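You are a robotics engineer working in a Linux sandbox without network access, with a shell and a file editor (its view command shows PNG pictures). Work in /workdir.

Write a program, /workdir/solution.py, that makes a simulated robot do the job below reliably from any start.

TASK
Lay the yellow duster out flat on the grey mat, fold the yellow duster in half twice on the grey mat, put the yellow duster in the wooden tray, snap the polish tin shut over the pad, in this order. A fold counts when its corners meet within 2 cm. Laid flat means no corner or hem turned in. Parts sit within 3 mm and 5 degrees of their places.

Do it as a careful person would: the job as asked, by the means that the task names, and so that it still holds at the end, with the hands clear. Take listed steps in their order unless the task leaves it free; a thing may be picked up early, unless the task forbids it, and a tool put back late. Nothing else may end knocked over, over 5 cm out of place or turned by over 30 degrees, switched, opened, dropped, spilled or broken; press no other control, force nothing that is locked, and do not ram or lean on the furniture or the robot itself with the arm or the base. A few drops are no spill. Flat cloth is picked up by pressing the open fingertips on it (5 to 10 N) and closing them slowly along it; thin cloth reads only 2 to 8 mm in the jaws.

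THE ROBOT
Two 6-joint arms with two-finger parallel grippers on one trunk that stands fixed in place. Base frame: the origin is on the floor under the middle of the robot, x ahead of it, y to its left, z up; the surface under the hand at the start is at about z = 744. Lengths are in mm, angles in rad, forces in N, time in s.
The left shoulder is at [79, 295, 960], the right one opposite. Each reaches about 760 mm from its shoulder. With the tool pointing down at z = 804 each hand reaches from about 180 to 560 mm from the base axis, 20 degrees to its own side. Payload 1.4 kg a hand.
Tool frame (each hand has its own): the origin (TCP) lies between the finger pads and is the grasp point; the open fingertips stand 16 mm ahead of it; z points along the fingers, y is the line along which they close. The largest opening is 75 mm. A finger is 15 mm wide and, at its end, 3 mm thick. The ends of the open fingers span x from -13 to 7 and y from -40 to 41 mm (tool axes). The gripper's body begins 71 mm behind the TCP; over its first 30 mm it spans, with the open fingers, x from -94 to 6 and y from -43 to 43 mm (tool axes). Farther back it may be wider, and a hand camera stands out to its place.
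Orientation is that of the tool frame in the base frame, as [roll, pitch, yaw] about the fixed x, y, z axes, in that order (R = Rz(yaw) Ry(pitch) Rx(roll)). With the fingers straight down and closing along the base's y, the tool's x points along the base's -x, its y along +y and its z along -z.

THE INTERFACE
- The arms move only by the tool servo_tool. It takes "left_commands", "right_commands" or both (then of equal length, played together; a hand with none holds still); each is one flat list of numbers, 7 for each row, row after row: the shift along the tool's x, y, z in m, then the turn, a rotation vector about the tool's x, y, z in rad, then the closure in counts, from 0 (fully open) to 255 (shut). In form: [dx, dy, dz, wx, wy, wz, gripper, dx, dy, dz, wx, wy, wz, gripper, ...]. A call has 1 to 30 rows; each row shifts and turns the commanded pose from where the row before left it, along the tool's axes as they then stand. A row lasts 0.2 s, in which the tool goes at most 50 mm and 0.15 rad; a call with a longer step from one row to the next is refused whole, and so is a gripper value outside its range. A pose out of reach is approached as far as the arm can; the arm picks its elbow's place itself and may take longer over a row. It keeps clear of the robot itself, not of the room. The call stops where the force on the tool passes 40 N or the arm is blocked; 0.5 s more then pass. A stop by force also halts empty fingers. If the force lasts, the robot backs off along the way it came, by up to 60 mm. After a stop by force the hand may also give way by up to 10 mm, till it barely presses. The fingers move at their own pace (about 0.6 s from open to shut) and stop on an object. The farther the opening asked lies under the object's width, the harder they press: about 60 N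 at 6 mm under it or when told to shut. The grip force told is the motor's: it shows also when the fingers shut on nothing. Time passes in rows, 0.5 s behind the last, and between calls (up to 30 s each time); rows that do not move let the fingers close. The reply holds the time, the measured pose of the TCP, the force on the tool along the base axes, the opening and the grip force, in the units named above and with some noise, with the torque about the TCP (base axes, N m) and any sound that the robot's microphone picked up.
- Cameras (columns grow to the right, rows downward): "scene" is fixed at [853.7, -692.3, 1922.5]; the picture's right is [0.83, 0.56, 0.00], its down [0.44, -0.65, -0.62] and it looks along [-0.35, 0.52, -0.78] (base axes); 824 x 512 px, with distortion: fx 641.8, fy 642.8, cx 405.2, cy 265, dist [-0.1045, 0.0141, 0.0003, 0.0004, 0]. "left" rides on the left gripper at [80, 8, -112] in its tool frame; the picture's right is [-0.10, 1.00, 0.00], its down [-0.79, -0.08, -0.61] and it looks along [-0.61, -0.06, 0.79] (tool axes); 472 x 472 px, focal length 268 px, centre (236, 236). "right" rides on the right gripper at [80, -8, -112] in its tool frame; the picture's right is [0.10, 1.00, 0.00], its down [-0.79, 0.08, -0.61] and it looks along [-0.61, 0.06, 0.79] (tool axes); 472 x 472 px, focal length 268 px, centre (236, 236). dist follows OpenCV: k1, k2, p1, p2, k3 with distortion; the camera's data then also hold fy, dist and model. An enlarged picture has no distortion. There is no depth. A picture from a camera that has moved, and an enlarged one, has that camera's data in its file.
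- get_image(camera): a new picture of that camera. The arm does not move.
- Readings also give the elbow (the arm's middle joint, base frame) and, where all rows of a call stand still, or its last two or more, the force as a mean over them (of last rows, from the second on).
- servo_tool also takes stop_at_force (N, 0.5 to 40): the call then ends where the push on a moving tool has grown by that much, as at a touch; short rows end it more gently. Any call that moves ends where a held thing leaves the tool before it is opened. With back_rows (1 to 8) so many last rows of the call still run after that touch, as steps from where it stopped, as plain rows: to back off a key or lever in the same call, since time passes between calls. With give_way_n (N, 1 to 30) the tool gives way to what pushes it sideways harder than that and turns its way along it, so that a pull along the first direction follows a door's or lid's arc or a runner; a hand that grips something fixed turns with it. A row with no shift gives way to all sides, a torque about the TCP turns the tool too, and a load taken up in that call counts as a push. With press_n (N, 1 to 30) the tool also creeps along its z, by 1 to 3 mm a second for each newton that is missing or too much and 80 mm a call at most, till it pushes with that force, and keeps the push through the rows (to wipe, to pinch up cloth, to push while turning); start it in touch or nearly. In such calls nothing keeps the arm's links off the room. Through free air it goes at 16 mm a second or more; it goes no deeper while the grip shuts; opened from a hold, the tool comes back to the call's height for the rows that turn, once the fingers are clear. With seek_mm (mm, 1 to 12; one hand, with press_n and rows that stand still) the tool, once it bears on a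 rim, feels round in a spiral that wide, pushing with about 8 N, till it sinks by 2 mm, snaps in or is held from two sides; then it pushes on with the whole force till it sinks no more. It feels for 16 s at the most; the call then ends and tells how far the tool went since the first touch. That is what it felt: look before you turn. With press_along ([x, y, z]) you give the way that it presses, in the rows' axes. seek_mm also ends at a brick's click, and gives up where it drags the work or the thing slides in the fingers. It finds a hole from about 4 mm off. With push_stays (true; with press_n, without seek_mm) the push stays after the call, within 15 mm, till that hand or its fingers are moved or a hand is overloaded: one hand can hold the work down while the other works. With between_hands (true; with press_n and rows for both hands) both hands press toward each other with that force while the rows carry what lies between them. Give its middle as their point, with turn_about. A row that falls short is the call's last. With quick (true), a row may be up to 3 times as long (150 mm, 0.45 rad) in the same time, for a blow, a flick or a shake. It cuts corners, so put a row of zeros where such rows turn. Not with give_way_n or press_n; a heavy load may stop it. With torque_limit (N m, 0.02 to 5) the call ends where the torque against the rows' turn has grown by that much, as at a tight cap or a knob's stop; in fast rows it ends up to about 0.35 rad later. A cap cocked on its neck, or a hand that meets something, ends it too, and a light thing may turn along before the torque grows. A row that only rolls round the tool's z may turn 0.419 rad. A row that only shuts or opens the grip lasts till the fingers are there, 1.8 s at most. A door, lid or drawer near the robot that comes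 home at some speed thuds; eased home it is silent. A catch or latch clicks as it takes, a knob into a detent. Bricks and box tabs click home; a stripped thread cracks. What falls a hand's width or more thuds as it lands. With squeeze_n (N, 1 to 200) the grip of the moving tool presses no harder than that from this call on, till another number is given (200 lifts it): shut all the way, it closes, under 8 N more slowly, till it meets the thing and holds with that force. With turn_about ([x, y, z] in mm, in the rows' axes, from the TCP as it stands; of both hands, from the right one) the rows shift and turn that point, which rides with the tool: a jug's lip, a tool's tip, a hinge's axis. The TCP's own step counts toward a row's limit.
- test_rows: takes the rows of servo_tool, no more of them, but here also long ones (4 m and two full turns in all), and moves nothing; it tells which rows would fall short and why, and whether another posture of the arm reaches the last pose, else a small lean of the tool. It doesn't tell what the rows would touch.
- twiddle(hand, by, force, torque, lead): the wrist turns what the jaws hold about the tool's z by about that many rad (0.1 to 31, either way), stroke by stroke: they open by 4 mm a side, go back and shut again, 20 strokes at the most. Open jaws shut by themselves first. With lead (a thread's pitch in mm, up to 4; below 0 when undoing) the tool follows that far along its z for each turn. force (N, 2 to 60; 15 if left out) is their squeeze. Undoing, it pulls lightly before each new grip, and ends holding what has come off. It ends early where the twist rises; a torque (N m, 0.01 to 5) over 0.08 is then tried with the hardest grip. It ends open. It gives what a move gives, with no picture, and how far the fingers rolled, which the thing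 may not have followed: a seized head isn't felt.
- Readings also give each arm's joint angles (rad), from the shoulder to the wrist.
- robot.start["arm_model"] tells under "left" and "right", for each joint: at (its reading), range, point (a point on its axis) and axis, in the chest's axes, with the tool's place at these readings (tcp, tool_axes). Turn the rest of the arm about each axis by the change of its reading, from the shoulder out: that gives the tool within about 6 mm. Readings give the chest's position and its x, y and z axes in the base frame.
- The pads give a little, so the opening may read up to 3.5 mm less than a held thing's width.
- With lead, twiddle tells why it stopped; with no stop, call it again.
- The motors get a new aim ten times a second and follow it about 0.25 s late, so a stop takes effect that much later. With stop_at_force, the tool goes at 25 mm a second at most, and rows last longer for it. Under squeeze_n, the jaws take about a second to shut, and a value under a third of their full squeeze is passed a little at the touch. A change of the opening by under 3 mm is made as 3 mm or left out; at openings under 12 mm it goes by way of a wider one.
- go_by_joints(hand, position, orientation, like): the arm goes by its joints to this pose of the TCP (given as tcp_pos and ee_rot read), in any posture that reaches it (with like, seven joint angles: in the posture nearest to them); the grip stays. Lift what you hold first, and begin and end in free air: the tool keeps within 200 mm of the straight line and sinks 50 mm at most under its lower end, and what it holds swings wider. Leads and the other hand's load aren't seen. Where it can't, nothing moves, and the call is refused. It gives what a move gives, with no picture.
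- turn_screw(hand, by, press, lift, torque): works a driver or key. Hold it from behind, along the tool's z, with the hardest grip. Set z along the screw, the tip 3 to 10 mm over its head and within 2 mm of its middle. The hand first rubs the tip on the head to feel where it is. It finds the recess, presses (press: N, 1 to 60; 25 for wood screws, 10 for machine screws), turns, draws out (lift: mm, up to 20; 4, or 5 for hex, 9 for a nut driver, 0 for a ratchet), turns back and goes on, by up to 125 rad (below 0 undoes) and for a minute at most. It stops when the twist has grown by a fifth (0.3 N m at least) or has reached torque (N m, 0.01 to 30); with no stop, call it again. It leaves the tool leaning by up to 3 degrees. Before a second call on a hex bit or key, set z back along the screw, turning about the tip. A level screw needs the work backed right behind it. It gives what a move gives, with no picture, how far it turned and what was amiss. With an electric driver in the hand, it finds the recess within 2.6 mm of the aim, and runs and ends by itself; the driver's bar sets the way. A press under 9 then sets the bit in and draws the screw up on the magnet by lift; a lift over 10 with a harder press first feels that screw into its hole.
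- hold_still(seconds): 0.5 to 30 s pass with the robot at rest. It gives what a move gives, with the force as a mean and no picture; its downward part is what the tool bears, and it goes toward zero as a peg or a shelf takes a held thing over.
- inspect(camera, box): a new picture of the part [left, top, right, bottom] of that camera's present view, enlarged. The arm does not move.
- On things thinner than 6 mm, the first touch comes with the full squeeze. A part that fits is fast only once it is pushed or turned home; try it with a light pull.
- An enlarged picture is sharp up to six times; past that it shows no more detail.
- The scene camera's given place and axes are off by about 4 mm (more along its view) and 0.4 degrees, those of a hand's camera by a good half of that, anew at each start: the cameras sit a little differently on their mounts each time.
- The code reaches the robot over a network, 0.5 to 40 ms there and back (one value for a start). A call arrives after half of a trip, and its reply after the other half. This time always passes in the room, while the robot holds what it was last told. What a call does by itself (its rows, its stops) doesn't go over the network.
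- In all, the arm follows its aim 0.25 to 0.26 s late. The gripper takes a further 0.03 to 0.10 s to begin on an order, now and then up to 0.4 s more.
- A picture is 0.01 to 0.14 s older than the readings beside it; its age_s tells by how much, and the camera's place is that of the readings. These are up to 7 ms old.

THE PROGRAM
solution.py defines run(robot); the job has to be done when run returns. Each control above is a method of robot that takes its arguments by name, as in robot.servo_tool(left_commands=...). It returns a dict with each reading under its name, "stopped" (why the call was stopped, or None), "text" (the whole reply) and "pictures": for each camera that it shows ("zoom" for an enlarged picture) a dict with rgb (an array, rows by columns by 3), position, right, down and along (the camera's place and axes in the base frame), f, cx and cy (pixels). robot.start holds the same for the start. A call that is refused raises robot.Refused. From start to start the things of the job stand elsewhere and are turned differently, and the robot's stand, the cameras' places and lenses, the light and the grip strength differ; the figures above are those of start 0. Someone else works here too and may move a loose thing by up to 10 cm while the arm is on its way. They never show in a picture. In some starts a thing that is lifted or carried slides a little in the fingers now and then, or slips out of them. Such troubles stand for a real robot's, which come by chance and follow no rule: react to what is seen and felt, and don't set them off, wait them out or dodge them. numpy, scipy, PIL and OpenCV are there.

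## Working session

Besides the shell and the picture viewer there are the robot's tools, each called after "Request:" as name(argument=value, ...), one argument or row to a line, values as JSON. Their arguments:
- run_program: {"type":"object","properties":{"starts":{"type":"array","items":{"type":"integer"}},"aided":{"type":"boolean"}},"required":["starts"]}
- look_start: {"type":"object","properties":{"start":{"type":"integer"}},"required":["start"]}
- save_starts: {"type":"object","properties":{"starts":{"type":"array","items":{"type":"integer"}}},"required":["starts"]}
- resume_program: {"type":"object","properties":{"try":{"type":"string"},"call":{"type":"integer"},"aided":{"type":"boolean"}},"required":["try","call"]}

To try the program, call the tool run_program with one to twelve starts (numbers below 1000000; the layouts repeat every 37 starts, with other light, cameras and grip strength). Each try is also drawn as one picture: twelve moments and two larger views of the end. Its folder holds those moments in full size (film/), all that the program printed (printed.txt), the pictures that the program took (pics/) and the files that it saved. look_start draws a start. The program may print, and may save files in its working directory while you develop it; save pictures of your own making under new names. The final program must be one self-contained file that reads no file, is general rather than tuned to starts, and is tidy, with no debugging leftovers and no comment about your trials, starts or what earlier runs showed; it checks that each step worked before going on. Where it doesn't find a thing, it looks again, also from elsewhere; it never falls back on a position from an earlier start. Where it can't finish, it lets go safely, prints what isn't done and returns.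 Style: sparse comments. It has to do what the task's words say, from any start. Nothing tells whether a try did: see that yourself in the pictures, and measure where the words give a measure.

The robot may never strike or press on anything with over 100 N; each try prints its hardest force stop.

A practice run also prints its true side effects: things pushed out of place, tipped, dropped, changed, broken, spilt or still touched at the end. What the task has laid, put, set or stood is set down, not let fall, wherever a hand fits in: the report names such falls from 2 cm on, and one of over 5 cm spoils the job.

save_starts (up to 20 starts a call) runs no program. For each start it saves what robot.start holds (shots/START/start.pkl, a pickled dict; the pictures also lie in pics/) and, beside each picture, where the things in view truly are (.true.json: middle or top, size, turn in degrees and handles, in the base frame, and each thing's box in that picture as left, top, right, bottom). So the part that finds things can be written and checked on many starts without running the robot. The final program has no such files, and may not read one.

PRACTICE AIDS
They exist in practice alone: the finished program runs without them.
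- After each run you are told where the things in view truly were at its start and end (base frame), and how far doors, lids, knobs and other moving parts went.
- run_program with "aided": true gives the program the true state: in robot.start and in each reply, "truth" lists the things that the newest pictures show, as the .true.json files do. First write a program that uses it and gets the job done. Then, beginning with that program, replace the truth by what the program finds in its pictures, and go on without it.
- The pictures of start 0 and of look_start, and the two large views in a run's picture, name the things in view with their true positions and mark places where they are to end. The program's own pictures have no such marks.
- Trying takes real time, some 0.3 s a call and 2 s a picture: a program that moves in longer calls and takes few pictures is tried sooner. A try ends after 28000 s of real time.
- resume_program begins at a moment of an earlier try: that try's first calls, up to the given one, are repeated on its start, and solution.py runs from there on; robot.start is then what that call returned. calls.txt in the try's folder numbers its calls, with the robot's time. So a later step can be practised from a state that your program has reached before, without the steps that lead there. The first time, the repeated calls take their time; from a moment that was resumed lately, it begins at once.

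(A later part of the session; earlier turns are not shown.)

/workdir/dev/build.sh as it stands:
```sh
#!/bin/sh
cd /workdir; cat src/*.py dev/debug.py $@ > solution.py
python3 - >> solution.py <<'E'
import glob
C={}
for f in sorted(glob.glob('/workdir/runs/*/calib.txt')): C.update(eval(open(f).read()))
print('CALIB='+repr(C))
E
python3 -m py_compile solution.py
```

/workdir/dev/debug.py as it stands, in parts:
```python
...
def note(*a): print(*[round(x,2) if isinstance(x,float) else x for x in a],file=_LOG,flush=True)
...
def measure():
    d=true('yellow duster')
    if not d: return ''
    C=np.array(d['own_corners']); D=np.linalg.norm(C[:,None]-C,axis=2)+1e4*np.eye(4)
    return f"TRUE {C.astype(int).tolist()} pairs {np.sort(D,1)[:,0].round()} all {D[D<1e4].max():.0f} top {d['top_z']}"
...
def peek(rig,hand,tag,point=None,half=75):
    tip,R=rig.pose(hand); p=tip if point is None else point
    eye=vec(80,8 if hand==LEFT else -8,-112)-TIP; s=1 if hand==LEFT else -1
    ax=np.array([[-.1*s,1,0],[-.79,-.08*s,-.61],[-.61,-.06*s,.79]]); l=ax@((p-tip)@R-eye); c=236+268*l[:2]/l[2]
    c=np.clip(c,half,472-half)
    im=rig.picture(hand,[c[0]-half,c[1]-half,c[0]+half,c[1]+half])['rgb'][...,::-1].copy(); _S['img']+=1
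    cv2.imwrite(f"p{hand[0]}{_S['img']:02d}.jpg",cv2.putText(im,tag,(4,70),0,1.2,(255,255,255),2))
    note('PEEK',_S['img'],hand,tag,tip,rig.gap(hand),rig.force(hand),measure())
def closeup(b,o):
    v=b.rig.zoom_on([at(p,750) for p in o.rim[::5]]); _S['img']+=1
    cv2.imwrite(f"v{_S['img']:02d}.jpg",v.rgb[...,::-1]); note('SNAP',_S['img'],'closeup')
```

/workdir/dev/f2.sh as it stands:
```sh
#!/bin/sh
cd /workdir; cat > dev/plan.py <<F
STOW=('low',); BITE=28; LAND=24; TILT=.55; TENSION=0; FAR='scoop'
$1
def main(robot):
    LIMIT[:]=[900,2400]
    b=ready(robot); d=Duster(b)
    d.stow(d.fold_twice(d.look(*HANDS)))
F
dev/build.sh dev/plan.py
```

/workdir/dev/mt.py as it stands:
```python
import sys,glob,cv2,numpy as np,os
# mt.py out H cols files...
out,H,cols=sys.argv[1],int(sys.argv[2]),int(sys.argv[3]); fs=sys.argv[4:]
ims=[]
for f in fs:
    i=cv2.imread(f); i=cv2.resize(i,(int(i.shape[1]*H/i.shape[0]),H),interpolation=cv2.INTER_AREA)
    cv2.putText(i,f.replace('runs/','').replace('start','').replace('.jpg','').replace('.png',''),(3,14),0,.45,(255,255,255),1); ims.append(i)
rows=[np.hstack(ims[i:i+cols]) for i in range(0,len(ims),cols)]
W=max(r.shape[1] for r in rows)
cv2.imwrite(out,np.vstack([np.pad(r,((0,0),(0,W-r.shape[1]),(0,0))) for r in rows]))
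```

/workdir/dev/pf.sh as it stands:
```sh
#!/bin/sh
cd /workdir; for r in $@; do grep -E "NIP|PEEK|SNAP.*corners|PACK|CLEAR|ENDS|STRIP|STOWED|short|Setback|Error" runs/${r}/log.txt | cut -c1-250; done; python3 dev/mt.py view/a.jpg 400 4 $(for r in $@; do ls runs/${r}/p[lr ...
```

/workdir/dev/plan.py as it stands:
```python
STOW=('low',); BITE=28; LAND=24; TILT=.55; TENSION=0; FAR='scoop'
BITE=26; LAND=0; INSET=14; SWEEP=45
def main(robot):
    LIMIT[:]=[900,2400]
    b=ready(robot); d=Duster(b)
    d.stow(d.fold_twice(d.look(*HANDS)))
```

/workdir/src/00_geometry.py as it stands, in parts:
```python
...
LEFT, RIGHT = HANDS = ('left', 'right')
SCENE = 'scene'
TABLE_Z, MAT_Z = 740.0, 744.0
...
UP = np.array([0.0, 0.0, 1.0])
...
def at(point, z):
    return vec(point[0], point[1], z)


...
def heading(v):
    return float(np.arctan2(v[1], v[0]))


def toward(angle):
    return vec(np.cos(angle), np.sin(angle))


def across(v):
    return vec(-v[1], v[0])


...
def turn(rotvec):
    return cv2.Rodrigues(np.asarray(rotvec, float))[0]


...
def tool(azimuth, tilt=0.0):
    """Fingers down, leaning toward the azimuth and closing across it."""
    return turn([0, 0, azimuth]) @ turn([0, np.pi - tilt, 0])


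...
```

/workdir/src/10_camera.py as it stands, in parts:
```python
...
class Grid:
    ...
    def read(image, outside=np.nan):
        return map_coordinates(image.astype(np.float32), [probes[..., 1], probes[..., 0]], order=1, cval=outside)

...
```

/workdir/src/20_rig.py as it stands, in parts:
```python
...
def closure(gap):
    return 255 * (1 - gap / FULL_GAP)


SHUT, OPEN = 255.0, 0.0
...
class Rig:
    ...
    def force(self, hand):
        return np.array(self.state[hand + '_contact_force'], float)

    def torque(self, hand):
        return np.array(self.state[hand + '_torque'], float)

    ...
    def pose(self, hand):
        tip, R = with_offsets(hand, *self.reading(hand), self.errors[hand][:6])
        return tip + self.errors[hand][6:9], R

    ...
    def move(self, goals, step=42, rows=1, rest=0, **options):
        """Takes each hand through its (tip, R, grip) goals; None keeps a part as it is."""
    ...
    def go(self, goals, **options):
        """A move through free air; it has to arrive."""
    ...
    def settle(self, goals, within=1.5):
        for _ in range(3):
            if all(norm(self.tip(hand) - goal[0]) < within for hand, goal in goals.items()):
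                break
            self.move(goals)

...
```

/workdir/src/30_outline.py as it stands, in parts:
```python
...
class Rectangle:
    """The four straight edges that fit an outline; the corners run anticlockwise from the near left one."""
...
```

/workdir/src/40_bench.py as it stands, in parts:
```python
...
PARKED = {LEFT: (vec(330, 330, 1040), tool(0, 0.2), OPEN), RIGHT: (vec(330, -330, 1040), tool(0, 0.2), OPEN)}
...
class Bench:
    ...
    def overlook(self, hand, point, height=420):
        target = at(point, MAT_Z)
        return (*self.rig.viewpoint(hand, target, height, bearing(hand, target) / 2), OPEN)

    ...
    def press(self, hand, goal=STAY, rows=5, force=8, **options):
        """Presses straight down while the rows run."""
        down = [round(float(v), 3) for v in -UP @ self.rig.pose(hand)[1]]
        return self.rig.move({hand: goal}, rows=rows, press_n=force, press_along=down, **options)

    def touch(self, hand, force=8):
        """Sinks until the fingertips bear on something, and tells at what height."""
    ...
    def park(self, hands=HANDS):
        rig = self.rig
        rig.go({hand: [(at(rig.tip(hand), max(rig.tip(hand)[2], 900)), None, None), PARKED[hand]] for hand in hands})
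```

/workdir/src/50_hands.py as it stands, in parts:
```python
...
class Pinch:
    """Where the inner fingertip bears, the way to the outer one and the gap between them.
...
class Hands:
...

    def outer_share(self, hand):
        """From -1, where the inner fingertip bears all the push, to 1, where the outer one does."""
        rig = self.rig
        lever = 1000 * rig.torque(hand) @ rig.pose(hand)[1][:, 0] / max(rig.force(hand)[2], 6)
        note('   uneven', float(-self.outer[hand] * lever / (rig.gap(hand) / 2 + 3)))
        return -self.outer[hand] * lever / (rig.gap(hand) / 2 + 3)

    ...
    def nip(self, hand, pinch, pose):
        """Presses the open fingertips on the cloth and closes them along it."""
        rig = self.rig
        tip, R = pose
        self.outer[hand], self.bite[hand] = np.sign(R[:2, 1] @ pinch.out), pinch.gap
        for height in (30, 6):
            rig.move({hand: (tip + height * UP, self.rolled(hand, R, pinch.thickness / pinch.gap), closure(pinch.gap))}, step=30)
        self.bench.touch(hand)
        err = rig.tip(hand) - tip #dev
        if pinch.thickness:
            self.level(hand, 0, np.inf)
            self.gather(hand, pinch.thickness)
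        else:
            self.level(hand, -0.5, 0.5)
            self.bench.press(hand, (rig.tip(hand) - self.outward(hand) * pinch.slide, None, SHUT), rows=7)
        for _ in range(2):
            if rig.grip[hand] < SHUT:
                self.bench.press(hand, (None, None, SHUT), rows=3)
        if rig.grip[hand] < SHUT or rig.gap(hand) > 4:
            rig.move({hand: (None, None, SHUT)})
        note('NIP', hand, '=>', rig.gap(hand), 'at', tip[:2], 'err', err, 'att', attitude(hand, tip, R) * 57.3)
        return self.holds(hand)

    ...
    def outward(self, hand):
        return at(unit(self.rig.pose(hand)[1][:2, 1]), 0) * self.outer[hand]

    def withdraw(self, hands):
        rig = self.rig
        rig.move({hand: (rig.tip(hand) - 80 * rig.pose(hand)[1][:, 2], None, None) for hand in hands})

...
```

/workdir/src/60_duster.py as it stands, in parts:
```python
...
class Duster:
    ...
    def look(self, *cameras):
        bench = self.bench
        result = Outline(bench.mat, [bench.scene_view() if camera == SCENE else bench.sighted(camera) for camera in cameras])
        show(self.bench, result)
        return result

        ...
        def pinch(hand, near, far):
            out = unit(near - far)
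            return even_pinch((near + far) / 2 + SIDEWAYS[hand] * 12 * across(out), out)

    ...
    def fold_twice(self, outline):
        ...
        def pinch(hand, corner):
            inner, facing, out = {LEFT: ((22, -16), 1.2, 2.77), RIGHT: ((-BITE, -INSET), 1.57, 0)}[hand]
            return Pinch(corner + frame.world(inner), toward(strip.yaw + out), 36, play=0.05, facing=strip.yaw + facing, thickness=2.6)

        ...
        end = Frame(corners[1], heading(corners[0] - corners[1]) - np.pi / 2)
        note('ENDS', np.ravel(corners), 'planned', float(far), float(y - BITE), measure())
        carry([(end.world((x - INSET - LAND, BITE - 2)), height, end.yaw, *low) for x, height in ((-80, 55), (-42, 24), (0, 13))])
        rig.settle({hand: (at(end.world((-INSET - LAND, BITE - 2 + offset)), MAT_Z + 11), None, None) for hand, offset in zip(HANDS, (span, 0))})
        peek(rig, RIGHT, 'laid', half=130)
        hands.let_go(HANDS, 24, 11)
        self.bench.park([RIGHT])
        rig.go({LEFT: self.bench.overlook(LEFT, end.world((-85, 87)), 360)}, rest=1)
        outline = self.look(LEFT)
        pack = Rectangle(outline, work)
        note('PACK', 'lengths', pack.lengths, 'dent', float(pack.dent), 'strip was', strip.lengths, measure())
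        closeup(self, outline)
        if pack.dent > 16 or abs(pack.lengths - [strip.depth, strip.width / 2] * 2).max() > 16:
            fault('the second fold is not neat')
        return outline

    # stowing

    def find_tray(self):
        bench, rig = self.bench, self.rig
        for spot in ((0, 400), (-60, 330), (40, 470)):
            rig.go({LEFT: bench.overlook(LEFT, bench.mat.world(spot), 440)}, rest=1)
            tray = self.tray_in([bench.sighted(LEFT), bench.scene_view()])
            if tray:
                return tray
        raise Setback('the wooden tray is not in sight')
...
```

```bash
cd /workdir; dev/pf.sh 040_start0; grep -E "gather|uneven" runs/040_start0/log.txt | tr '\n' ' ' | tr -s ' '
```

```text
NIP left => 2.4 at [366.7  22.1] err [-0.1  0.5  3.9] att [ 2.6 -1.2 66.2]
PEEK 4 left nip [384.   12.4 747.8] 2.4 [-2.   2.8  9.7] TRUE [[520, 26, 752], [525, 28, 745], [513, -329, 745], [513, -319, 747]] pairs [ 9.  9. 10. 10.] all 357 top 759.0
NIP right => 4.5 at [524.1  17.2] err [-2.9  1.5  0.6] att [25.8 -1.1 87.5]
PEEK 7 right nip [505.8  21.3 745.5] 4.5 [ 4.8 -1.7  9.2] TRUE [[500, 23, 765], [503, 20, 745], [515, -327, 745], [514, -317, 747]] pairs [20. 20. 10. 10.] all 351 top 765.0
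CLEAR 55.47 span 121.66 128.49
SNAP 8 hang corners [[565, -107, 1120], [562, -102, 1100], [525, -105, 766], [515, -140, 796]] open 0.08 top 1124.0 [ 572.6   14.7 1114.9] [ 577.3 -109.  1100.8]
ENDS [ 515.    36.7  514.8 -137.9] planned 515.0 -140.24 TRUE [[362, -113, 881], [352, -110, 862], [456, -131, 745], [416, -158, 757]] pairs [22. 22. 50. 50.] all 166 top 881.0
PEEK 10 right laid [ 500.6 -113.8  755. ] 2.1 [-1.5  0.8  0.7] TRUE [[495, -112, 772], [485, -109, 753], [457, -134, 745], [416, -159, 756]] pairs [22. 22. 38. 49.] all 93 top 774.0
PACK lengths [198.9 217.8 162.7 190.4] dent 18.85 strip was [356.6 176.6 352.5 172.5] TRUE [[507, -121, 765], [494, -125, 745], [457, -134, 745], [416, -159, 756]] pairs [24. 24. 38. 49.] all 99 top 773.0
NIP left => 8.2 at [419.6  23.6] err [-0.1 -2.   3.2] att [-0.  -2.9 -0.7]
SNAP 14 low corners [[511, -112, 764], [496, -118, 745], [460, -126, 745], [419, -151, 755]] open 0.26 top 822.0 [417.9  -5.5 787.8] [ 334.6 -330.5 1041.4]
STOWED lengths [189.8 241.  242.6 191.1] dent 76.66 reach [ -97.1 -113.5] [127.9 112.7] TRUE [[672, 180, 767], [667, 166, 747], [626, 159, 747], [576, 113, 759]] pairs [25. 25. 42. 69.] all 117 top 785.0
 uneven 0.94 uneven -0.19 gather 27.9 lead 4.0 lag 4.05 share -0.19 slope 3.54 uneven 0.67 gather 19.9 lead 6.84 lag -8.06 share 0.67 slope 7.08 uneven 1.13 gather 12.4 lead 1.2 lag -2.91 share 1.13 slope 9.87 uneven 0.44 gather 2.4 lead 0.0 lag -3.21 share 0.44 slope 10.95 uneven -0.89 uneven -1.14 uneven -0.89 uneven -1.1 uneven -0.86 uneven -0.89 uneven -1.02 uneven -0.83 uneven -0.86 gather 26.7 lead 4.0 lag 0.69 share -0.86 slope 2.75 uneven -0.51 gather 19.0 lead 4.48 lag 1.06 share -0.51 slope 3.41 uneven -0.31 gather 11.6 lead 5.22 lag 0.98 share -0.31 slope 3.38 uneven 0.28 gather 4.5 lead 5.91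 lag 0.81 share 0.28 slope 3.21 uneven 0.73 uneven 0.66 gather 33.7 lead 4.0 lag 2.59 share 0.66 slope 7.39 uneven 1.5 gather 23.6 lead 5.81 lag 1.84 share 1.5 slope 10.23 uneven 1.44 gather 12.1 lead 7.1 lag -10.02 share 1.44 slope 13.35 uneven -0.2 gather 8.2 lead 0.08 lag -8.1 share -0.2 slope 13.73 
```

View /workdir/view/a.jpg

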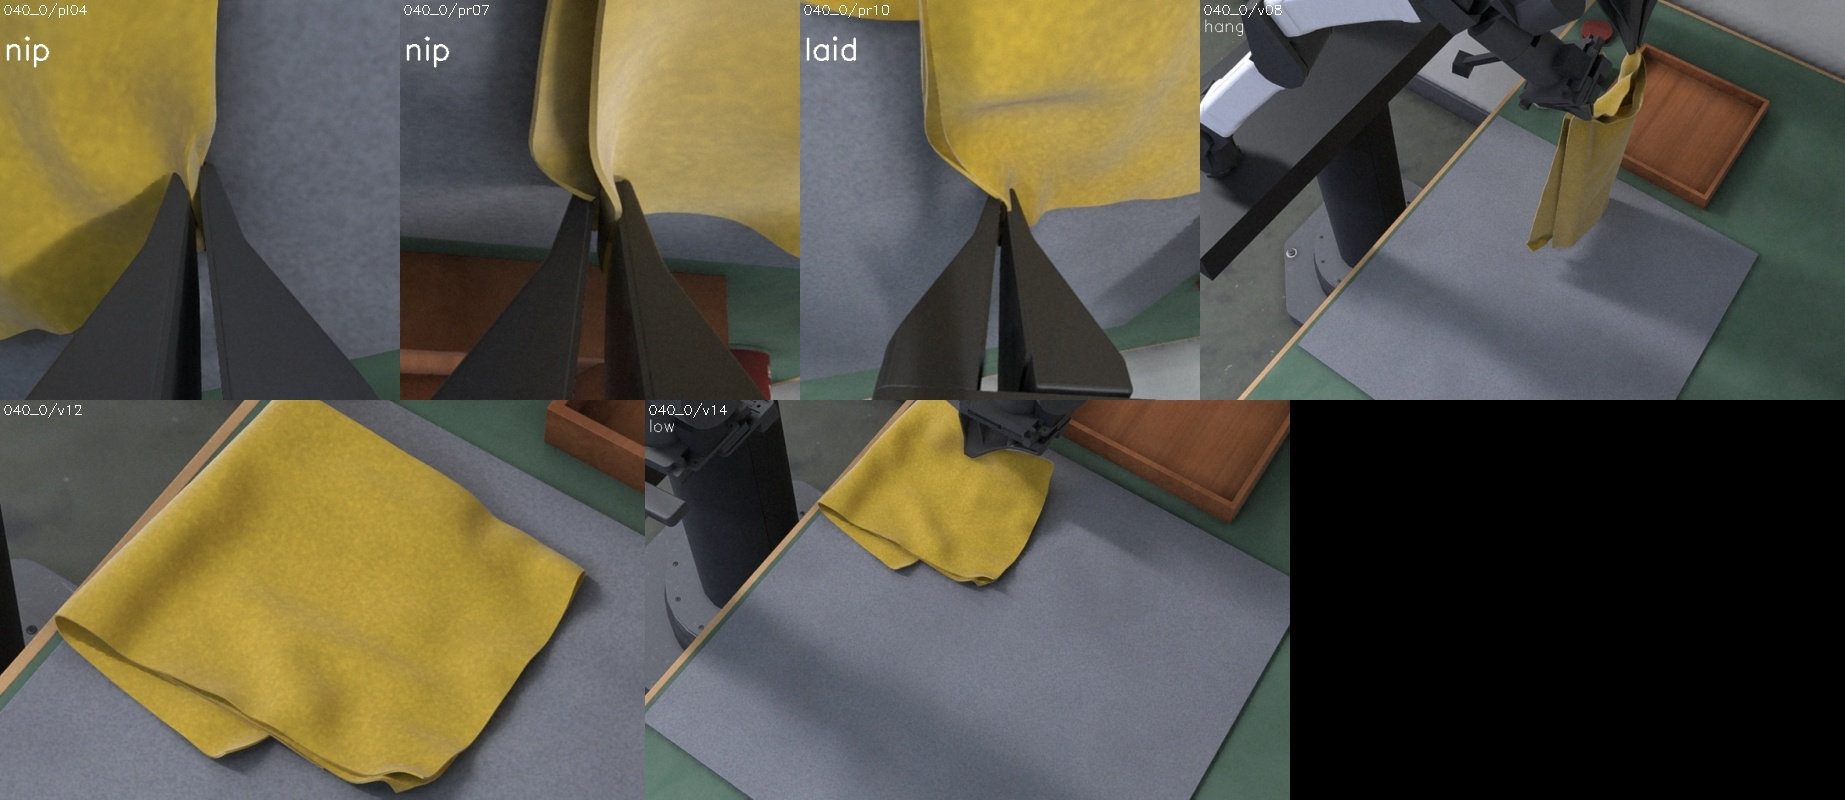

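```bash
cd /workdir; ls runs/028_start0 runs/027_start0 | tr '\n' ' '; python3 - <<'E'
import cv2,numpy as np
a=cv2.imread('runs/040_start0/v08.jpg'); print(a.shape)
h,w=a.shape[:2]
c=a[int(h*.45):int(h*.7),int(w*.48):int(w*.72)]
ims=[cv2.resize(c,(int(600*c.shape[1]/c.shape[0]),600),interpolation=cv2.INTER_CUBIC)]
import glob
for r in ('027_start0','028_start0'):
    f=sorted(glob.glob(f'runs/{r}/pics/*right.png'))[-1]; print(f); ims.append(cv2.resize(cv2.imread(f),(600,600),interpolation=cv2.INTER_CUBIC))
cv2.imwrite('view/a.jpg',np.hstack(ims))
E
grep -E "SURVEY|NIP|SNAP" runs/027_start0/log.txt runs/028_start0/log.txt | cut -c1-260
```

```text
runs/027_start0: calib.txt calls.txt film film.png log.txt o01.pkl o02.pkl o03.pkl o04.pkl o06.pkl o07.pkl o08.pkl o09.pkl o11.pkl o12.pkl pics printed.txt solution.py v01.jpg v02.jpg v03.jpg v04.jpg v05.jpg v06.jpg v07.jpg v08.jpg v09.jpg v10.jpg v11.jpg v12.jpg v13.jpg  runs/028_start0: calib.txt calls.txt film film.png log.txt o01.pkl o02.pkl o03.pkl o04.pkl o06.pkl o07.pkl o08.pkl o11.pkl o12.pkl o14.pkl pics printed.txt solution.py v01.jpg v02.jpg v03.jpg v04.jpg v05.jpg v06.jpg v07.jpg v08.jpg v09.jpg v10.jpg v11.jpg v12.jpg v13.jpg v14.jpg (511, 824, 3)
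runs/027_start0/pics/165_right.png
runs/028_start0/pics/160_right.png
runs/027_start0/log.txt:SURVEY lengths [346.7 227.6 355.8 229.8] dent 14.92 area 0.67 yaw 1.4 TRUE [[592, 66, 754], [372, 66, 746], [370, -285, 745], [591, -261, 748]] pairs [220. 220. 222. 222.] all 415 top 766.0
runs/027_start0/log.txt:NIP left => 2.2 at [409.2  56.3] err [0.2 1.5 3.2] att [ -2.9   0.  -90.5]
runs/027_start0/log.txt:NIP right => 3.3 at [ 408.6 -277.9] err [-0.4 -0.6 -2.8] att [ 2.9 -0.  89.6]
runs/027_start0/log.txt:SNAP 5 taut corners [[525, 45, 800], [488, 46, 1086], [490, -292, 1098], [505, -291, 809]] open 0.14 top 1126.0 [ 497.1   44.5 1107.7] [ 498.5 -285.5 1110.4]
runs/027_start0/log.txt:SURVEY lengths [352.6 340.9 345.8 343.8] dent 39.09 area 0.99 yaw 0.32 TRUE [[677, 56, 748], [323, 59, 745], [326, -295, 745], [674, -291, 745]] pairs [347. 354. 348. 347.] all 496 top 759.0
runs/027_start0/log.txt:NIP left => 2.6 at [359.9  46.6] err [-0.2  0.1  3.7] att [ -2.9  -0.  -89.7]
runs/027_start0/log.txt:NIP right => 2.1 at [ 363.4 -286.2] err [-1.  -1.  -2.2] att [ 2.9  0.  90.3]
runs/027_start0/log.txt:SNAP 10 taut corners [[511, 46, 800], [486, 45, 1087], [489, -292, 1098], [500, -295, 809]] open 0.12 top 1126.0 [ 500.3   43.3 1109.7] [ 499.7 -284.6 1110.5]
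runs/027_start0/log.txt:SURVEY lengths [349.9 327.8 346.1 334.7] dent 40.66 area 0.95 yaw 0.28 TRUE [[677, 55, 748], [323, 51, 745], [321, -293, 745], [675, -294, 745]] pairs [349. 344. 344. 349.] all 498 top 769.0
runs/027_start0/log.txt:NIP left => 2.0 at [339.1  40.5] err [-1.7  0.2  3.7] att [ 2.3 -1.7 54.6]
runs/027_start0/log.txt:NIP right => 1.6 at [ 335.9 -287.9] err [ 0.7  0.7 -1.9] att [ -2.2  -1.8 -50.8]
runs/027_start0/log.txt:SNAP 13 taut corners [[476, 48, 815], [463, 14, 1131], [468, -320, 1142], [481, -297, 793]] open 0.12 top 1142.0 [ 478.7   14.2 1127.5] [ 478.3 -321.6 1126.7]
runs/028_start0/log.txt:SURVEY lengths [350.3 339.7 350.1 345.7] dent 12.7 area 1.0 yaw -0.22 TRUE [[677, 56, 748], [323, 59, 745], [326, -295, 745], [674, -291, 745]] pairs [347. 354. 348. 347.] all 496 top 759.0
runs/028_start0/log.txt:NIP left => 2.1 at [506.7  38.9] err [-1.5  0.1  3. ] att [ -8.6   0.1 -90.5]
runs/028_start0/log.txt:NIP right => 2.1 at [ 510.2 -280.8] err [-0.6 -1.4 -3.4] att [ 2.9 -0.1 88.7]
runs/028_start0/log.txt:SNAP 5 half corners [[626, 25, 789], [611, 28, 783], [611, -330, 789], [613, -316, 794]] open 0.09 top 965.0 [615.8  13.5 947.7] [ 617.4 -316.   947.6]
runs/028_start0/log.txt:NIP left => 1.8 at [ 450.5 -149.7] err [1.1 1.1 6.9] att [ -1.5 -34.3  -2.5]
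runs/028_start0/log.txt:SNAP 9 nipped corners [[542, -5, 751], [528, 22, 745], [512, -331, 745], [512, -317, 747]] open 0.47 top 767.0 [ 457.2 -153.2  750.7] [ 330.7 -332.3 1039.5]
runs/028_start0/log.txt:SNAP 10 quarter corners [[504, -148, 763], [516, 23, 745], [509, -330, 745], [515, -146, 767]] open 0.27 top 942.0 [ 456.3 -151.7  934.9] [ 330.7 -332.3 1039.5]
runs/028_start0/log.txt:NIP left => 5.0 at [442.4 -30. ] err [-0.5 -0.3  4.1] att [ 1.1 -5.6 11.2]
runs/028_start0/log.txt:SNAP 13 low corners [[463, -183, 745], [402, -14, 745], [530, -286, 745], [477, -185, 745]] open 0.25 top 803.0 [446.9 -49.2 784.7] [ 330.2 -331.7 1039.6]
```

View /workdir/view/a.jpg

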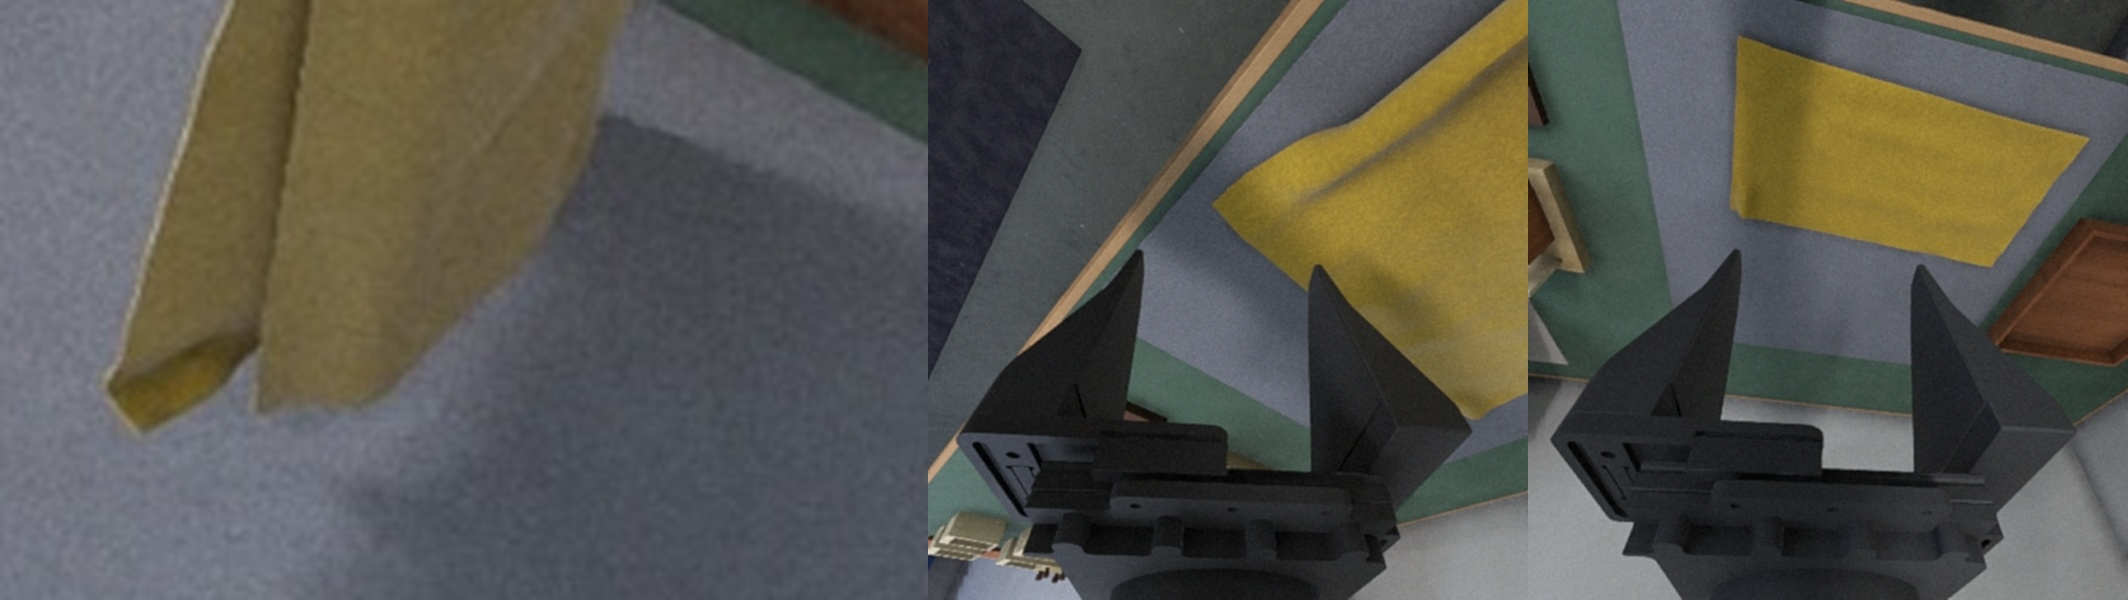

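```bash
cd /workdir; cp src/60_duster.py dev/60_zlay.txt; cp dev/60_flipfold.txt src/60_duster.py; python3 - <<'E'
p='src/50_hands.py'; s=open(p).read()
old=s[s.index("    def outer_share(self"):s.index("        for _ in range(2):\n            if rig.grip[hand] < SHUT:")]
new='''    def level(self, hand):
        """Rocks the hand until both fingertips bear alike."""
        rig, last = self.rig, 0
        for _ in range(5):
            R = rig.pose(hand)[1]
            uneven = 1000 * rig.torque(hand) @ R[:, 0] / max(rig.force(hand)[2], 6) / (rig.gap(hand) / 2 + 3)
            note('   uneven', float(uneven), 'slope', float(57.3 * R[2, 1]))
            if abs(uneven) < 0.5:
                return
            crossed = last * uneven < 0
            self.bench.press(hand, (None, R @ turn([np.sign(uneven) * (0.011 if crossed else 0.022), 0, 0]), None), rows=2)
            if crossed:
                return
            last = uneven

    def stepped(self, hand, R, thickness, gap):
        """R with the outer fingertip lowered, so that it is on the mat when the inner one is on the layers."""
        return R @ turn([self.outer[hand] * min(thickness / (gap + 3) + 0.03, 0.19) * (thickness > 0), 0, 0])

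    def gather(self, hand, R, thickness):
        """Closes in steps and moves the hand along, so that the inner fingertip does not drag the top layer."""
        rig = self.rig
        start, wide, out, lead = rig.tip(hand), rig.gap(hand), self.outward(hand), 3.0
        for gap in (*np.linspace(wide, 13, 4)[1:], 0):
            lag = (wide - max(gap, 4)) / 2 + (rig.tip(hand) - start) @ out
            self.bench.press(hand, [(rig.tip(hand) - lead * out, self.stepped(hand, R, thickness, gap), None),
                                    (rig.tip(hand) - (lead + lag) * out, None, closure(gap))], rows=2)
            lag = (wide - rig.gap(hand)) / 2 + (rig.tip(hand) - start) @ out
            note('   gather', rig.gap(hand), 'lead', float(lead), 'lag', float(lag), 'slope', float(-57.3 * self.outer[hand] * rig.pose(hand)[1][2, 1]))
            lead = np.clip(lead + 0.5 * lag, 0, 10)

    def nip(self, hand, pinch, pose):
        """Presses the open fingertips on the cloth and closes them along it."""
        rig = self.rig
        tip, R = pose
        self.outer[hand], self.bite[hand] = np.sign(R[:2, 1] @ pinch.out), pinch.gap
        for height in (30, 6):
            rig.move({hand: (tip + height * UP, self.stepped(hand, R, pinch.thickness, pinch.gap), closure(pinch.gap))}, step=30)
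        self.bench.touch(hand)
        err = rig.tip(hand) - tip #dev
        if pinch.thickness:
            self.gather(hand, R, pinch.thickness)
        else:
            self.level(hand)
            self.bench.press(hand, (rig.tip(hand) - self.outward(hand) * pinch.slide, None, SHUT), rows=7)
'''
s=s.replace(old,new)
open(p,'w').write(s)
p='src/60_duster.py'; s=open(p).read()
s=s.replace("layers=2","thickness=2.4")
s=s.replace("pinch = Pinch(middle + 34 * across(along), -across(along), 44)","pinch = Pinch(middle + 34 * across(along), -across(along), 46, thickness=4)")
s=s.replace("LEFT: ((21, -21), -2.36, 2.36)","LEFT: ((15, -21), -2.6, 2.11)").replace("38, play=0.05, facing=strip.yaw + facing","38, play=0.2 if hand == LEFT else 0.05, facing=strip.yaw + facing")
s=s.replace("held((-0.55, -0.5, -2.2), (0.5, -0.1, 0.3)), held((-0.45, -0.45, -2.2), (0.1, 0, 0.15))","held((-0.5, -0.5, -2.45), (0.5, -0.1, 0.4)), held((-0.45, -0.4, -2.75), (0.2, 0, 0.45))")
s=s.replace("((18, LAND - 6), (-INSET, LAND))","((10, LAND - 8), (-INSET, LAND))")
old=s[s.index("        rig.move({hand: [(rig.tip(hand) - at(10 * frame.y, -2)"):s.index("        outline = self.look(LEFT)\n        pack = Rectangle(outline, work)")]
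new='''        peek(rig, LEFT, 'laid', half=130)
        rig.move({hand: [(rig.tip(hand) - at(10 * frame.y, -2), None, closure(22)),
                         (rig.tip(hand) - at(30 * frame.y, -8), None, None)] for hand in HANDS}, rows=3)
        hands.withdraw(HANDS)
        hem = np.mean(ends, 0) + shift
        rig.go({LEFT: PARKED[LEFT], RIGHT: (at(hem - 150 * frame.y, MAT_Z + 200), tool(strip.yaw + 1.57, 0.2), closure(60))})
        closeup(self, self.look(SCENE)); note('BEFORE wipe', measure())
        self.brush(hem + 20 * frame.x + 80 * frame.y, -100 * frame.y)
        self.bench.park([RIGHT])
        rig.go({LEFT: self.bench.overlook(LEFT, hem + 90 * work.y, 360)}, rest=1)
'''
s=s.replace(old,new)
s=s.replace('''    # stowing
''','''    def brush(self, start, way):
        """Strokes just over the folded duster with the right fingertips, to turn out a hem that has curled back."""
        rig, R = self.rig, tool(heading(-way), 0.25)
        rig.go({RIGHT: [(at(start, MAT_Z + height), R, closure(60)) for height in (70, 16)]})
        level = self.bench.touch(RIGHT) + BRUSH
        rig.settle({RIGHT: (at(start, level), R, None)})
        for share in (0.33, 0.67, 1):
            rig.move({RIGHT: (at(start + share * way, level), R, None)}, step=20)
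            note('   brush', rig.tip(RIGHT), rig.force(RIGHT), float(level))
        self.hands.withdraw([RIGHT])

    # stowing
''')
open(p,'w').write(s)
E
dev/f2.sh "BITE=26; LAND=32; INSET=18; BRUSH=4"; sed -i 's/NIP|PEEK/NIP|BEFORE|brush|PEEK/' dev/pf.sh
```

```text
(no output)
```

Request:
resume_program(
  try="028_start0",
  call=135,
  aided=true,
)

```text
start 0: the program ran to its end; ended at 250 s after 81 calls; force stops 0; side effects: none; picture: runs/041_start0/film.png
truly, at the start (base frame, mm): yellow duster middle [376.0, 24.0, 762.0], its own corners [[350.0, 71.0, 746.0], [274.0, -15.0, 731.0], [392.0, 24.0, 775.0], [497.0, 88.0, 741.0]], 29% lying open; grey mat top [545.0, -175.0, 744.0], turned -90.0 degrees; wooden tray top [560.0, 220.0, 746.0], turned -90.0 degrees; polish tin middle [387.0, 241.0, 763.0], turned -81.0 degrees; round pad middle [351.0, 147.0, 748.0], turned 101.0 degrees; polish tin lid middle [346.0, 335.0, 746.0], turned -28.0 degrees; wooden tray middle [560.0, 220.0, 755.0], turned -90.0 degrees
truly, at the end (base frame, mm): yellow duster middle [556.0, 231.0, 752.0], its own corners [[637.0, 128.0, 762.0], [507.0, 333.0, 771.0], [629.0, 122.0, 747.0], [629.0, 125.0, 749.0]], 26% lying open; grey mat top [545.0, -175.0, 744.0], turned -90.0 degrees; wooden tray top [560.0, 220.0, 746.0], turned -90.0 degrees; polish tin middle [387.0, 241.0, 763.0], turned -81.0 degrees; round pad middle [351.0, 147.0, 748.0], turned 101.0 degrees; polish tin lid middle [346.0, 335.0, 746.0], turned -28.0 degrees; wooden tray middle [560.0, 220.0, 755.0], turned -90.0 degrees; left chest side middle [545.0, -555.0, 813.0], turned -90.0 degrees; chest cover board middle [395.0, -615.0, 757.0], turned -90.0 degrees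; chest partition middle [545.0, -615.0, 796.0], turned -90.0 degrees
```

```bash
cd /workdir; dev/pf.sh 041_start0; grep -E "gather|uneven" runs/041_start0/log.txt | tr '\n' ' ' | tr -s ' '
```

```text
NIP left => 1.6 at [364.5  26.2] err [-0.4  1.2  4. ] att [  -1.4    2.5 -151.7]
NIP right => 4.3 at [517.7  20.9] err [-1.  -1.3  0.6] att [  2.1 -19.9   6. ]
PEEK 6 right nip [525.3  -2.2 744.7] 4.3 [-1.1  5.8  9.7] TRUE [[531, 10, 748], [533, 6, 745], [512, -324, 745], [512, -314, 747]] pairs [ 5.  5. 10. 10.] all 335 top 764.0
CLEAR 3.41
CLEAR 74.82
ENDS guessed [ 347.1 -144.8  523.5 -150.6] seen [ 323.2 -180.7  499.4 -188.6] TRUE [[525, 36, 903], [351, 75, 745], [492, -186, 745], [493, -176, 747]] pairs [238. 238.  10.  10.] all 297 top 913.0
ENDS shift [7.6 0.4] TRUE [[488, -70, 804], [350, 64, 745], [492, -186, 745], [493, -176, 747]] pairs [120. 201.  10.  10.] all 288 top 817.0
PEEK 9 right laid [ 490.4 -155.1  758.5] 1.5 [-1.   0.3 -0.8] TRUE [[497, -145, 758], [342, 11, 753], [492, -187, 745], [492, -176, 747]] pairs [ 33. 220.  11.  11.] all 249 top 782.0
PEEK 10 left laid [ 342.7 -157.5  759. ] 1.6 [1.1 1.1 4.5] TRUE [[497, -145, 758], [342, 11, 753], [492, -187, 745], [492, -176, 747]] pairs [ 33. 220.  11.  11.] all 249 top 782.0
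BEFORE wipe TRUE [[498, -167, 765], [328, -6, 753], [494, -188, 745], [493, -178, 747]] pairs [ 22. 234.  10.  10.] all 246 top 778.0
   brush [ 439.2 -138.3  748.2] [ 0.5  0.  -0.9] 748.87
   brush [ 439.4 -171.2  748.7] [-1.  -1.4 -0.1] 748.87
   brush [ 438.4 -205.1  749.5] [ 2.1  0.8 -0.7] 748.87
PACK lengths [188.5 185.4 176.2 175.2] dent 17.35 strip was [356.6 176.5 352.6 172.5] TRUE [[500, -176, 761], [328, -6, 754], [494, -188, 745], [495, -183, 746]] pairs [ 17. 242.   5.   5.] all 246 top 778.0
NIP left => 2.8 at [406.9 -21.9] err [ 0.5 -0.9  2.8] att [-0.1 -2.9 -1.5]
SNAP 16 low corners [[498, -176, 762], [340, -19, 817], [493, -188, 745], [493, -183, 746]] open 0.23 top 817.0 [404.4 -53.  786.6] [ 331.  -331.  1040.5]
STOWED lengths [197.5 197.2 180.3 173.3] dent 17.07 reach [-102.7  -98.8] [115.1 118.3] TRUE [[637, 128, 762], [507, 333, 771], [629, 122, 747], [629, 125, 749]] pairs [ 16. 242.   4.   4.] all 245 top 785.0
 gather 29.9 lead 3.0 lag 1.84 slope 4.81 gather 21.7 lead 3.92 lag -0.43 slope 6.82 gather 11.6 lead 3.71 lag -5.79 slope 10.92 gather 1.6 lead 0.81 lag -8.05 slope 12.17 gather 29.6 lead 3.0 lag 3.55 slope 3.79 gather 21.0 lead 4.78 lag 2.58 slope 4.02 gather 12.9 lead 6.06 lag -1.91 slope 5.96 gather 4.4 lead 5.11 lag -5.9 slope 8.17 gather 32.8 lead 3.0 lag 4.3 slope 6.85 gather 22.7 lead 5.15 lag 0.64 slope 9.17 gather 11.6 lead 5.47 lag -11.02 slope 11.95 gather 2.8 lead 0.0 lag -9.25 slope 12.85 
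```

View /workdir/view/a.jpg

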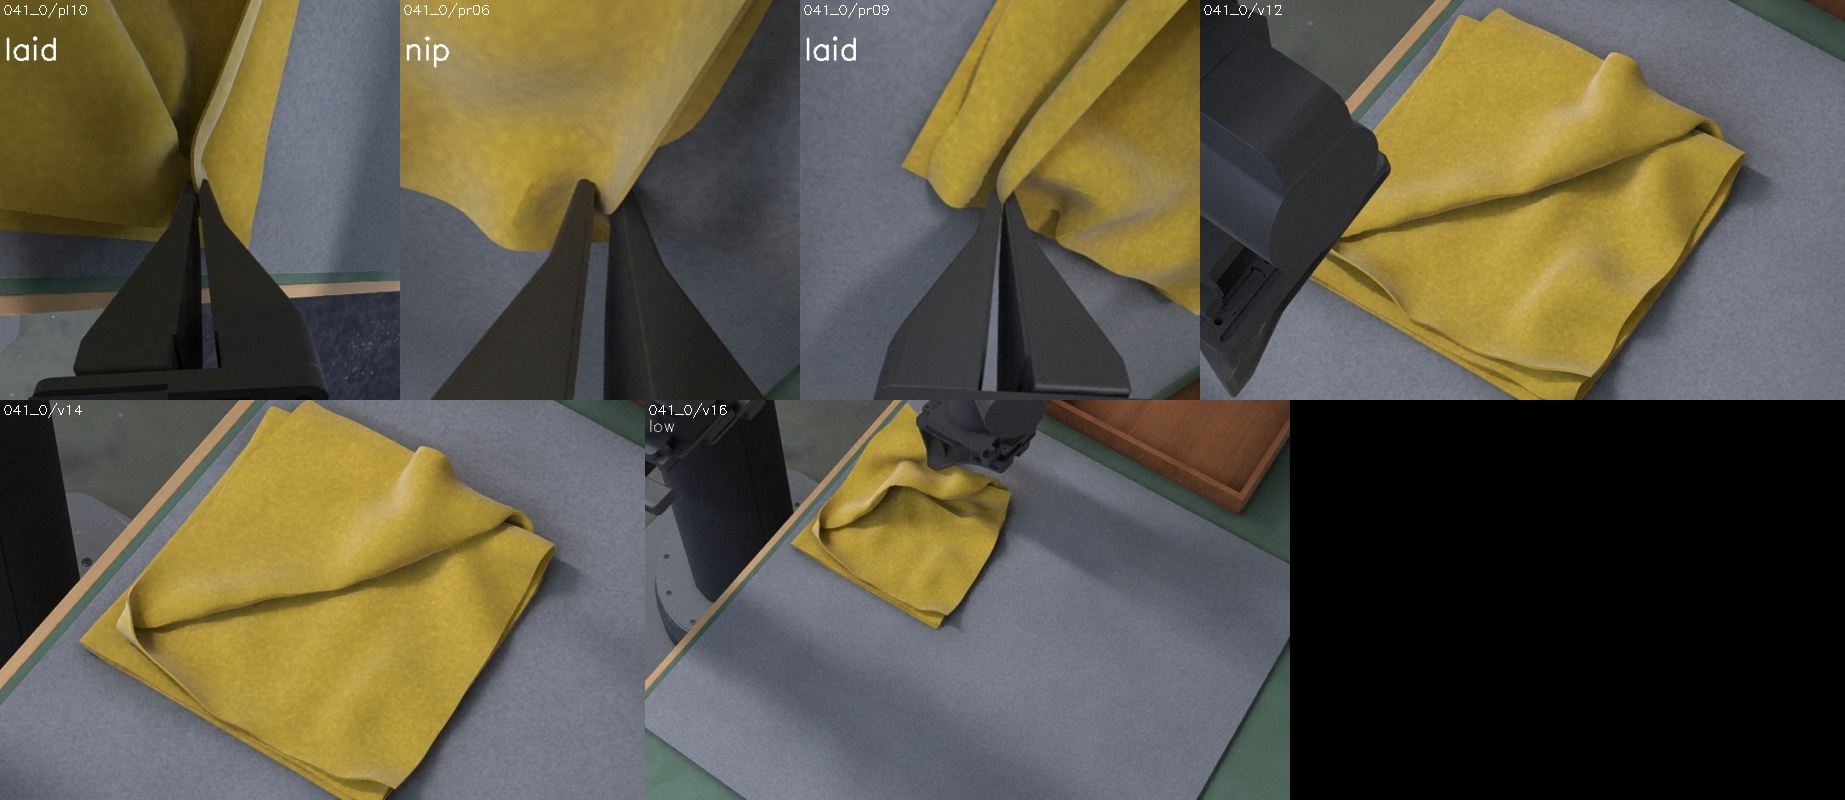

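```bash
cd /workdir; python3 - <<'E'
p='src/50_hands.py'; s=open(p).read()
old=s[s.index("    def stepped(self"):s.index("        for _ in range(2):\n            if rig.grip[hand] < SHUT:")]
new='''    def gather(self, hand):
        """Closes in steps and moves the hand along, so that the inner fingertip does not drag the top layer."""
        rig = self.rig
        start, wide, out, lead = rig.tip(hand), rig.gap(hand), self.outward(hand), 4.0
        for gap in (*np.linspace(wide, 13, 4)[1:], 0):
            lag = (wide - max(gap, 4)) / 2 + (rig.tip(hand) - start) @ out
            self.bench.press(hand, [(rig.tip(hand) - lead * out, None, None),
                                    (rig.tip(hand) - (lead + lag) * out, None, closure(gap))], rows=2)
            lag = (wide - rig.gap(hand)) / 2 + (rig.tip(hand) - start) @ out
            note('   gather', rig.gap(hand), 'lead', float(lead), 'lag', float(lag), 'slope', float(-57.3 * self.outer[hand] * rig.pose(hand)[1][2, 1]))
            lead = np.clip(lead + 0.7 * lag, 0, 10)

    def nip(self, hand, pinch, pose):
        """Presses the open fingertips on the cloth and closes them along it."""
        rig = self.rig
        tip, R = pose
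        self.outer[hand], self.bite[hand] = np.sign(R[:2, 1] @ pinch.out), pinch.gap
        R = R @ turn([self.outer[hand] * pinch.thickness / (pinch.gap + 3), 0, 0])
        for height in (30, 6):
            rig.move({hand: (tip + height * UP, R, closure(pinch.gap))}, step=30)
        self.bench.touch(hand)
        self.level(hand)
        err = rig.tip(hand) - tip #dev
        if pinch.thickness:
            self.gather(hand)
        else:
            self.bench.press(hand, (rig.tip(hand) - self.outward(hand) * pinch.slide, None, SHUT), rows=7)
'''
s=s.replace(old,new)
open(p,'w').write(s)
p='src/60_duster.py'; s=open(p).read()
s=s.replace("thickness=2.4","thickness=2")
s=s.replace("LEFT: ((15, -21), -2.6, 2.11)","LEFT: ((18, -23), -2.5, 2.21)").replace("toward(strip.yaw + out), 38, play=0.2","toward(strip.yaw + out), BITE + 10, play=0.2")
s=s.replace("held((-0.5, -0.5, -2.45), (0.5, -0.1, 0.4))","held((-0.5, -0.56, -2.3), (0.5, -0.1, 0.4))")
open(p,'w').write(s)
E
dev/f2.sh "BITE=31; LAND=36; INSET=18; BRUSH=4"
```

```text
(no output)
```

Request:
resume_program(
  try="028_start0",
  call=135,
  aided=true,
)

```text
start 0: the program ran to its end; ended at 252 s after 86 calls; force stops 0; side effects: none; picture: runs/042_start0/film.png
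truly, at the start (base frame, mm): yellow duster middle [376.0, 24.0, 762.0], its own corners [[350.0, 71.0, 746.0], [274.0, -15.0, 731.0], [392.0, 24.0, 775.0], [497.0, 88.0, 741.0]], 29% lying open; grey mat top [545.0, -175.0, 744.0], turned -90.0 degrees; wooden tray top [560.0, 220.0, 746.0], turned -90.0 degrees; polish tin middle [387.0, 241.0, 763.0], turned -81.0 degrees; round pad middle [351.0, 147.0, 748.0], turned 101.0 degrees; polish tin lid middle [346.0, 335.0, 746.0], turned -28.0 degrees; wooden tray middle [560.0, 220.0, 755.0], turned -90.0 degrees
truly, at the end (base frame, mm): yellow duster middle [551.0, 237.0, 751.0], its own corners [[628.0, 138.0, 752.0], [625.0, 139.0, 754.0], [627.0, 159.0, 747.0], [626.0, 158.0, 748.0]], 27% lying open; grey mat top [545.0, -175.0, 744.0], turned -90.0 degrees; wooden tray top [560.0, 220.0, 746.0], turned -90.0 degrees; polish tin middle [387.0, 241.0, 763.0], turned -81.0 degrees; round pad middle [351.0, 147.0, 748.0], turned 101.0 degrees; polish tin lid middle [346.0, 335.0, 746.0], turned -28.0 degrees; wooden tray middle [560.0, 220.0, 755.0], turned -90.0 degrees; left chest side middle [545.0, -555.0, 813.0], turned -90.0 degrees; chest cover board middle [395.0, -615.0, 757.0], turned -90.0 degrees; chest partition middle [545.0, -615.0, 796.0], turned -90.0 degrees
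```

```bash
cd /workdir; dev/pf.sh 042_start0; grep -E "gather|uneven" runs/042_start0/log.txt | tr '\n' ' ' | tr -s ' '
```

```text
NIP left => 2.2 at [364.8  24.4] err [0.8 2.1 4.2] att [  -3.8    0.9 -145.9]
NIP right => 5.2 at [518.6  14.6] err [ 2.3 -1.8  0.7] att [ -0.6 -20.2   5.5]
PEEK 6 right nip [524.3  -6.  745.4] 5.2 [-1.   4.1  8.8] TRUE [[518, 1, 749], [524, 3, 754], [514, -328, 745], [513, -318, 747]] pairs [ 8.  8. 10. 10.] all 331 top 763.0
CLEAR 22.2
CLEAR 76.5
ENDS guessed [ 347.1 -144.7  523.6 -150.6] seen [ 351.3 -163.2  527.  -168.7] TRUE [[510, 27, 903], [516, 28, 908], [521, -166, 745], [520, -156, 747]] pairs [ 8.  8. 10. 10.] all 253 top 919.0
ENDS shift [ 8.4 -0.3] TRUE [[504, -49, 807], [510, -46, 811], [521, -166, 745], [520, -156, 747]] pairs [ 8.  8. 10. 10.] all 137 top 827.0
PEEK 9 right laid [ 517.9 -132.1  758.4] 2.6 [-6.2 -0.3 -0.7] TRUE [[513, -126, 761], [519, -122, 764], [520, -166, 745], [520, -157, 747]] pairs [8. 8. 9. 9.] all 48 top 782.0
PEEK 10 left laid [ 371.8 -136.1  759. ] 2.1 [4.2 0.3 1.2] TRUE [[513, -126, 761], [519, -122, 764], [520, -166, 745], [520, -157, 747]] pairs [8. 8. 9. 9.] all 48 top 782.0
BEFORE wipe TRUE [[521, -162, 765], [522, -148, 756], [519, -168, 745], [518, -166, 747]] pairs [17. 17.  3.  3.] all 23 top 770.0
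   brush [ 473.8 -116.5  748.2] [1.1 1.3 1.2] 749.09
   brush [ 469.6 -154.   749.3] [ 0.3  0.7 -0.5] 749.09
   brush [ 464.  -188.2  749.3] [ 1.7  0.4 -0.5] 749.09
PACK lengths [179.5 181.2 190.1 184.3] dent 19.86 strip was [356.5 176.6 352.6 172.5] TRUE [[527, -182, 752], [512, -213, 746], [519, -168, 745], [519, -168, 747]] pairs [17. 35.  2.  2.] all 46 top 770.0
NIP left => 7.9 at [435.4 -38.9] err [ 1.4 -2.8  3.7] att [-4.4 -5.9  2.5]
SNAP 16 low corners [[526, -175, 753], [510, -205, 745], [519, -164, 745], [518, -163, 746]] open 0.22 top 810.0 [436.7 -69.1 785.1] [ 332.1 -330.6 1039.6]
STOWED lengths [181.6 182.1 188.3 191.2] dent 7.18 reach [-103.3  -83.6] [100.4 112. ] TRUE [[628, 138, 752], [625, 139, 754], [627, 159, 747], [626, 158, 748]] pairs [4. 4. 2. 2.] all 22 top 767.0
 uneven -0.53 slope 2.48 uneven -0.54 slope 3.51 uneven 1.1 slope 4.65 gather 31.7 lead 4.0 lag -0.57 slope 3.86 gather 22.3 lead 3.6 lag -2.93 slope 3.3 gather 12.2 lead 1.55 lag -3.03 slope 3.87 gather 2.2 lead 0.0 lag -4.54 slope 5.06 uneven -0.56 slope -2.57 uneven 0.47 slope -2.03 gather 31.5 lead 4.0 lag 0.2 slope 1.17 gather 20.9 lead 4.14 lag 0.72 slope 0.64 gather 12.8 lead 4.64 lag -0.34 slope -0.71 gather 5.2 lead 4.4 lag -1.11 slope -1.56 uneven -0.48 slope -5.53 gather 34.9 lead 4.0 lag 1.89 slope 4.74 gather 22.8 lead 5.33 lag -1.52 slope 4.04 gather 12.4 lead 4.26 lag -4.12 slope 3.86 gather 7.9 lead 1.38 lag -2.89 slope 3.92 
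```

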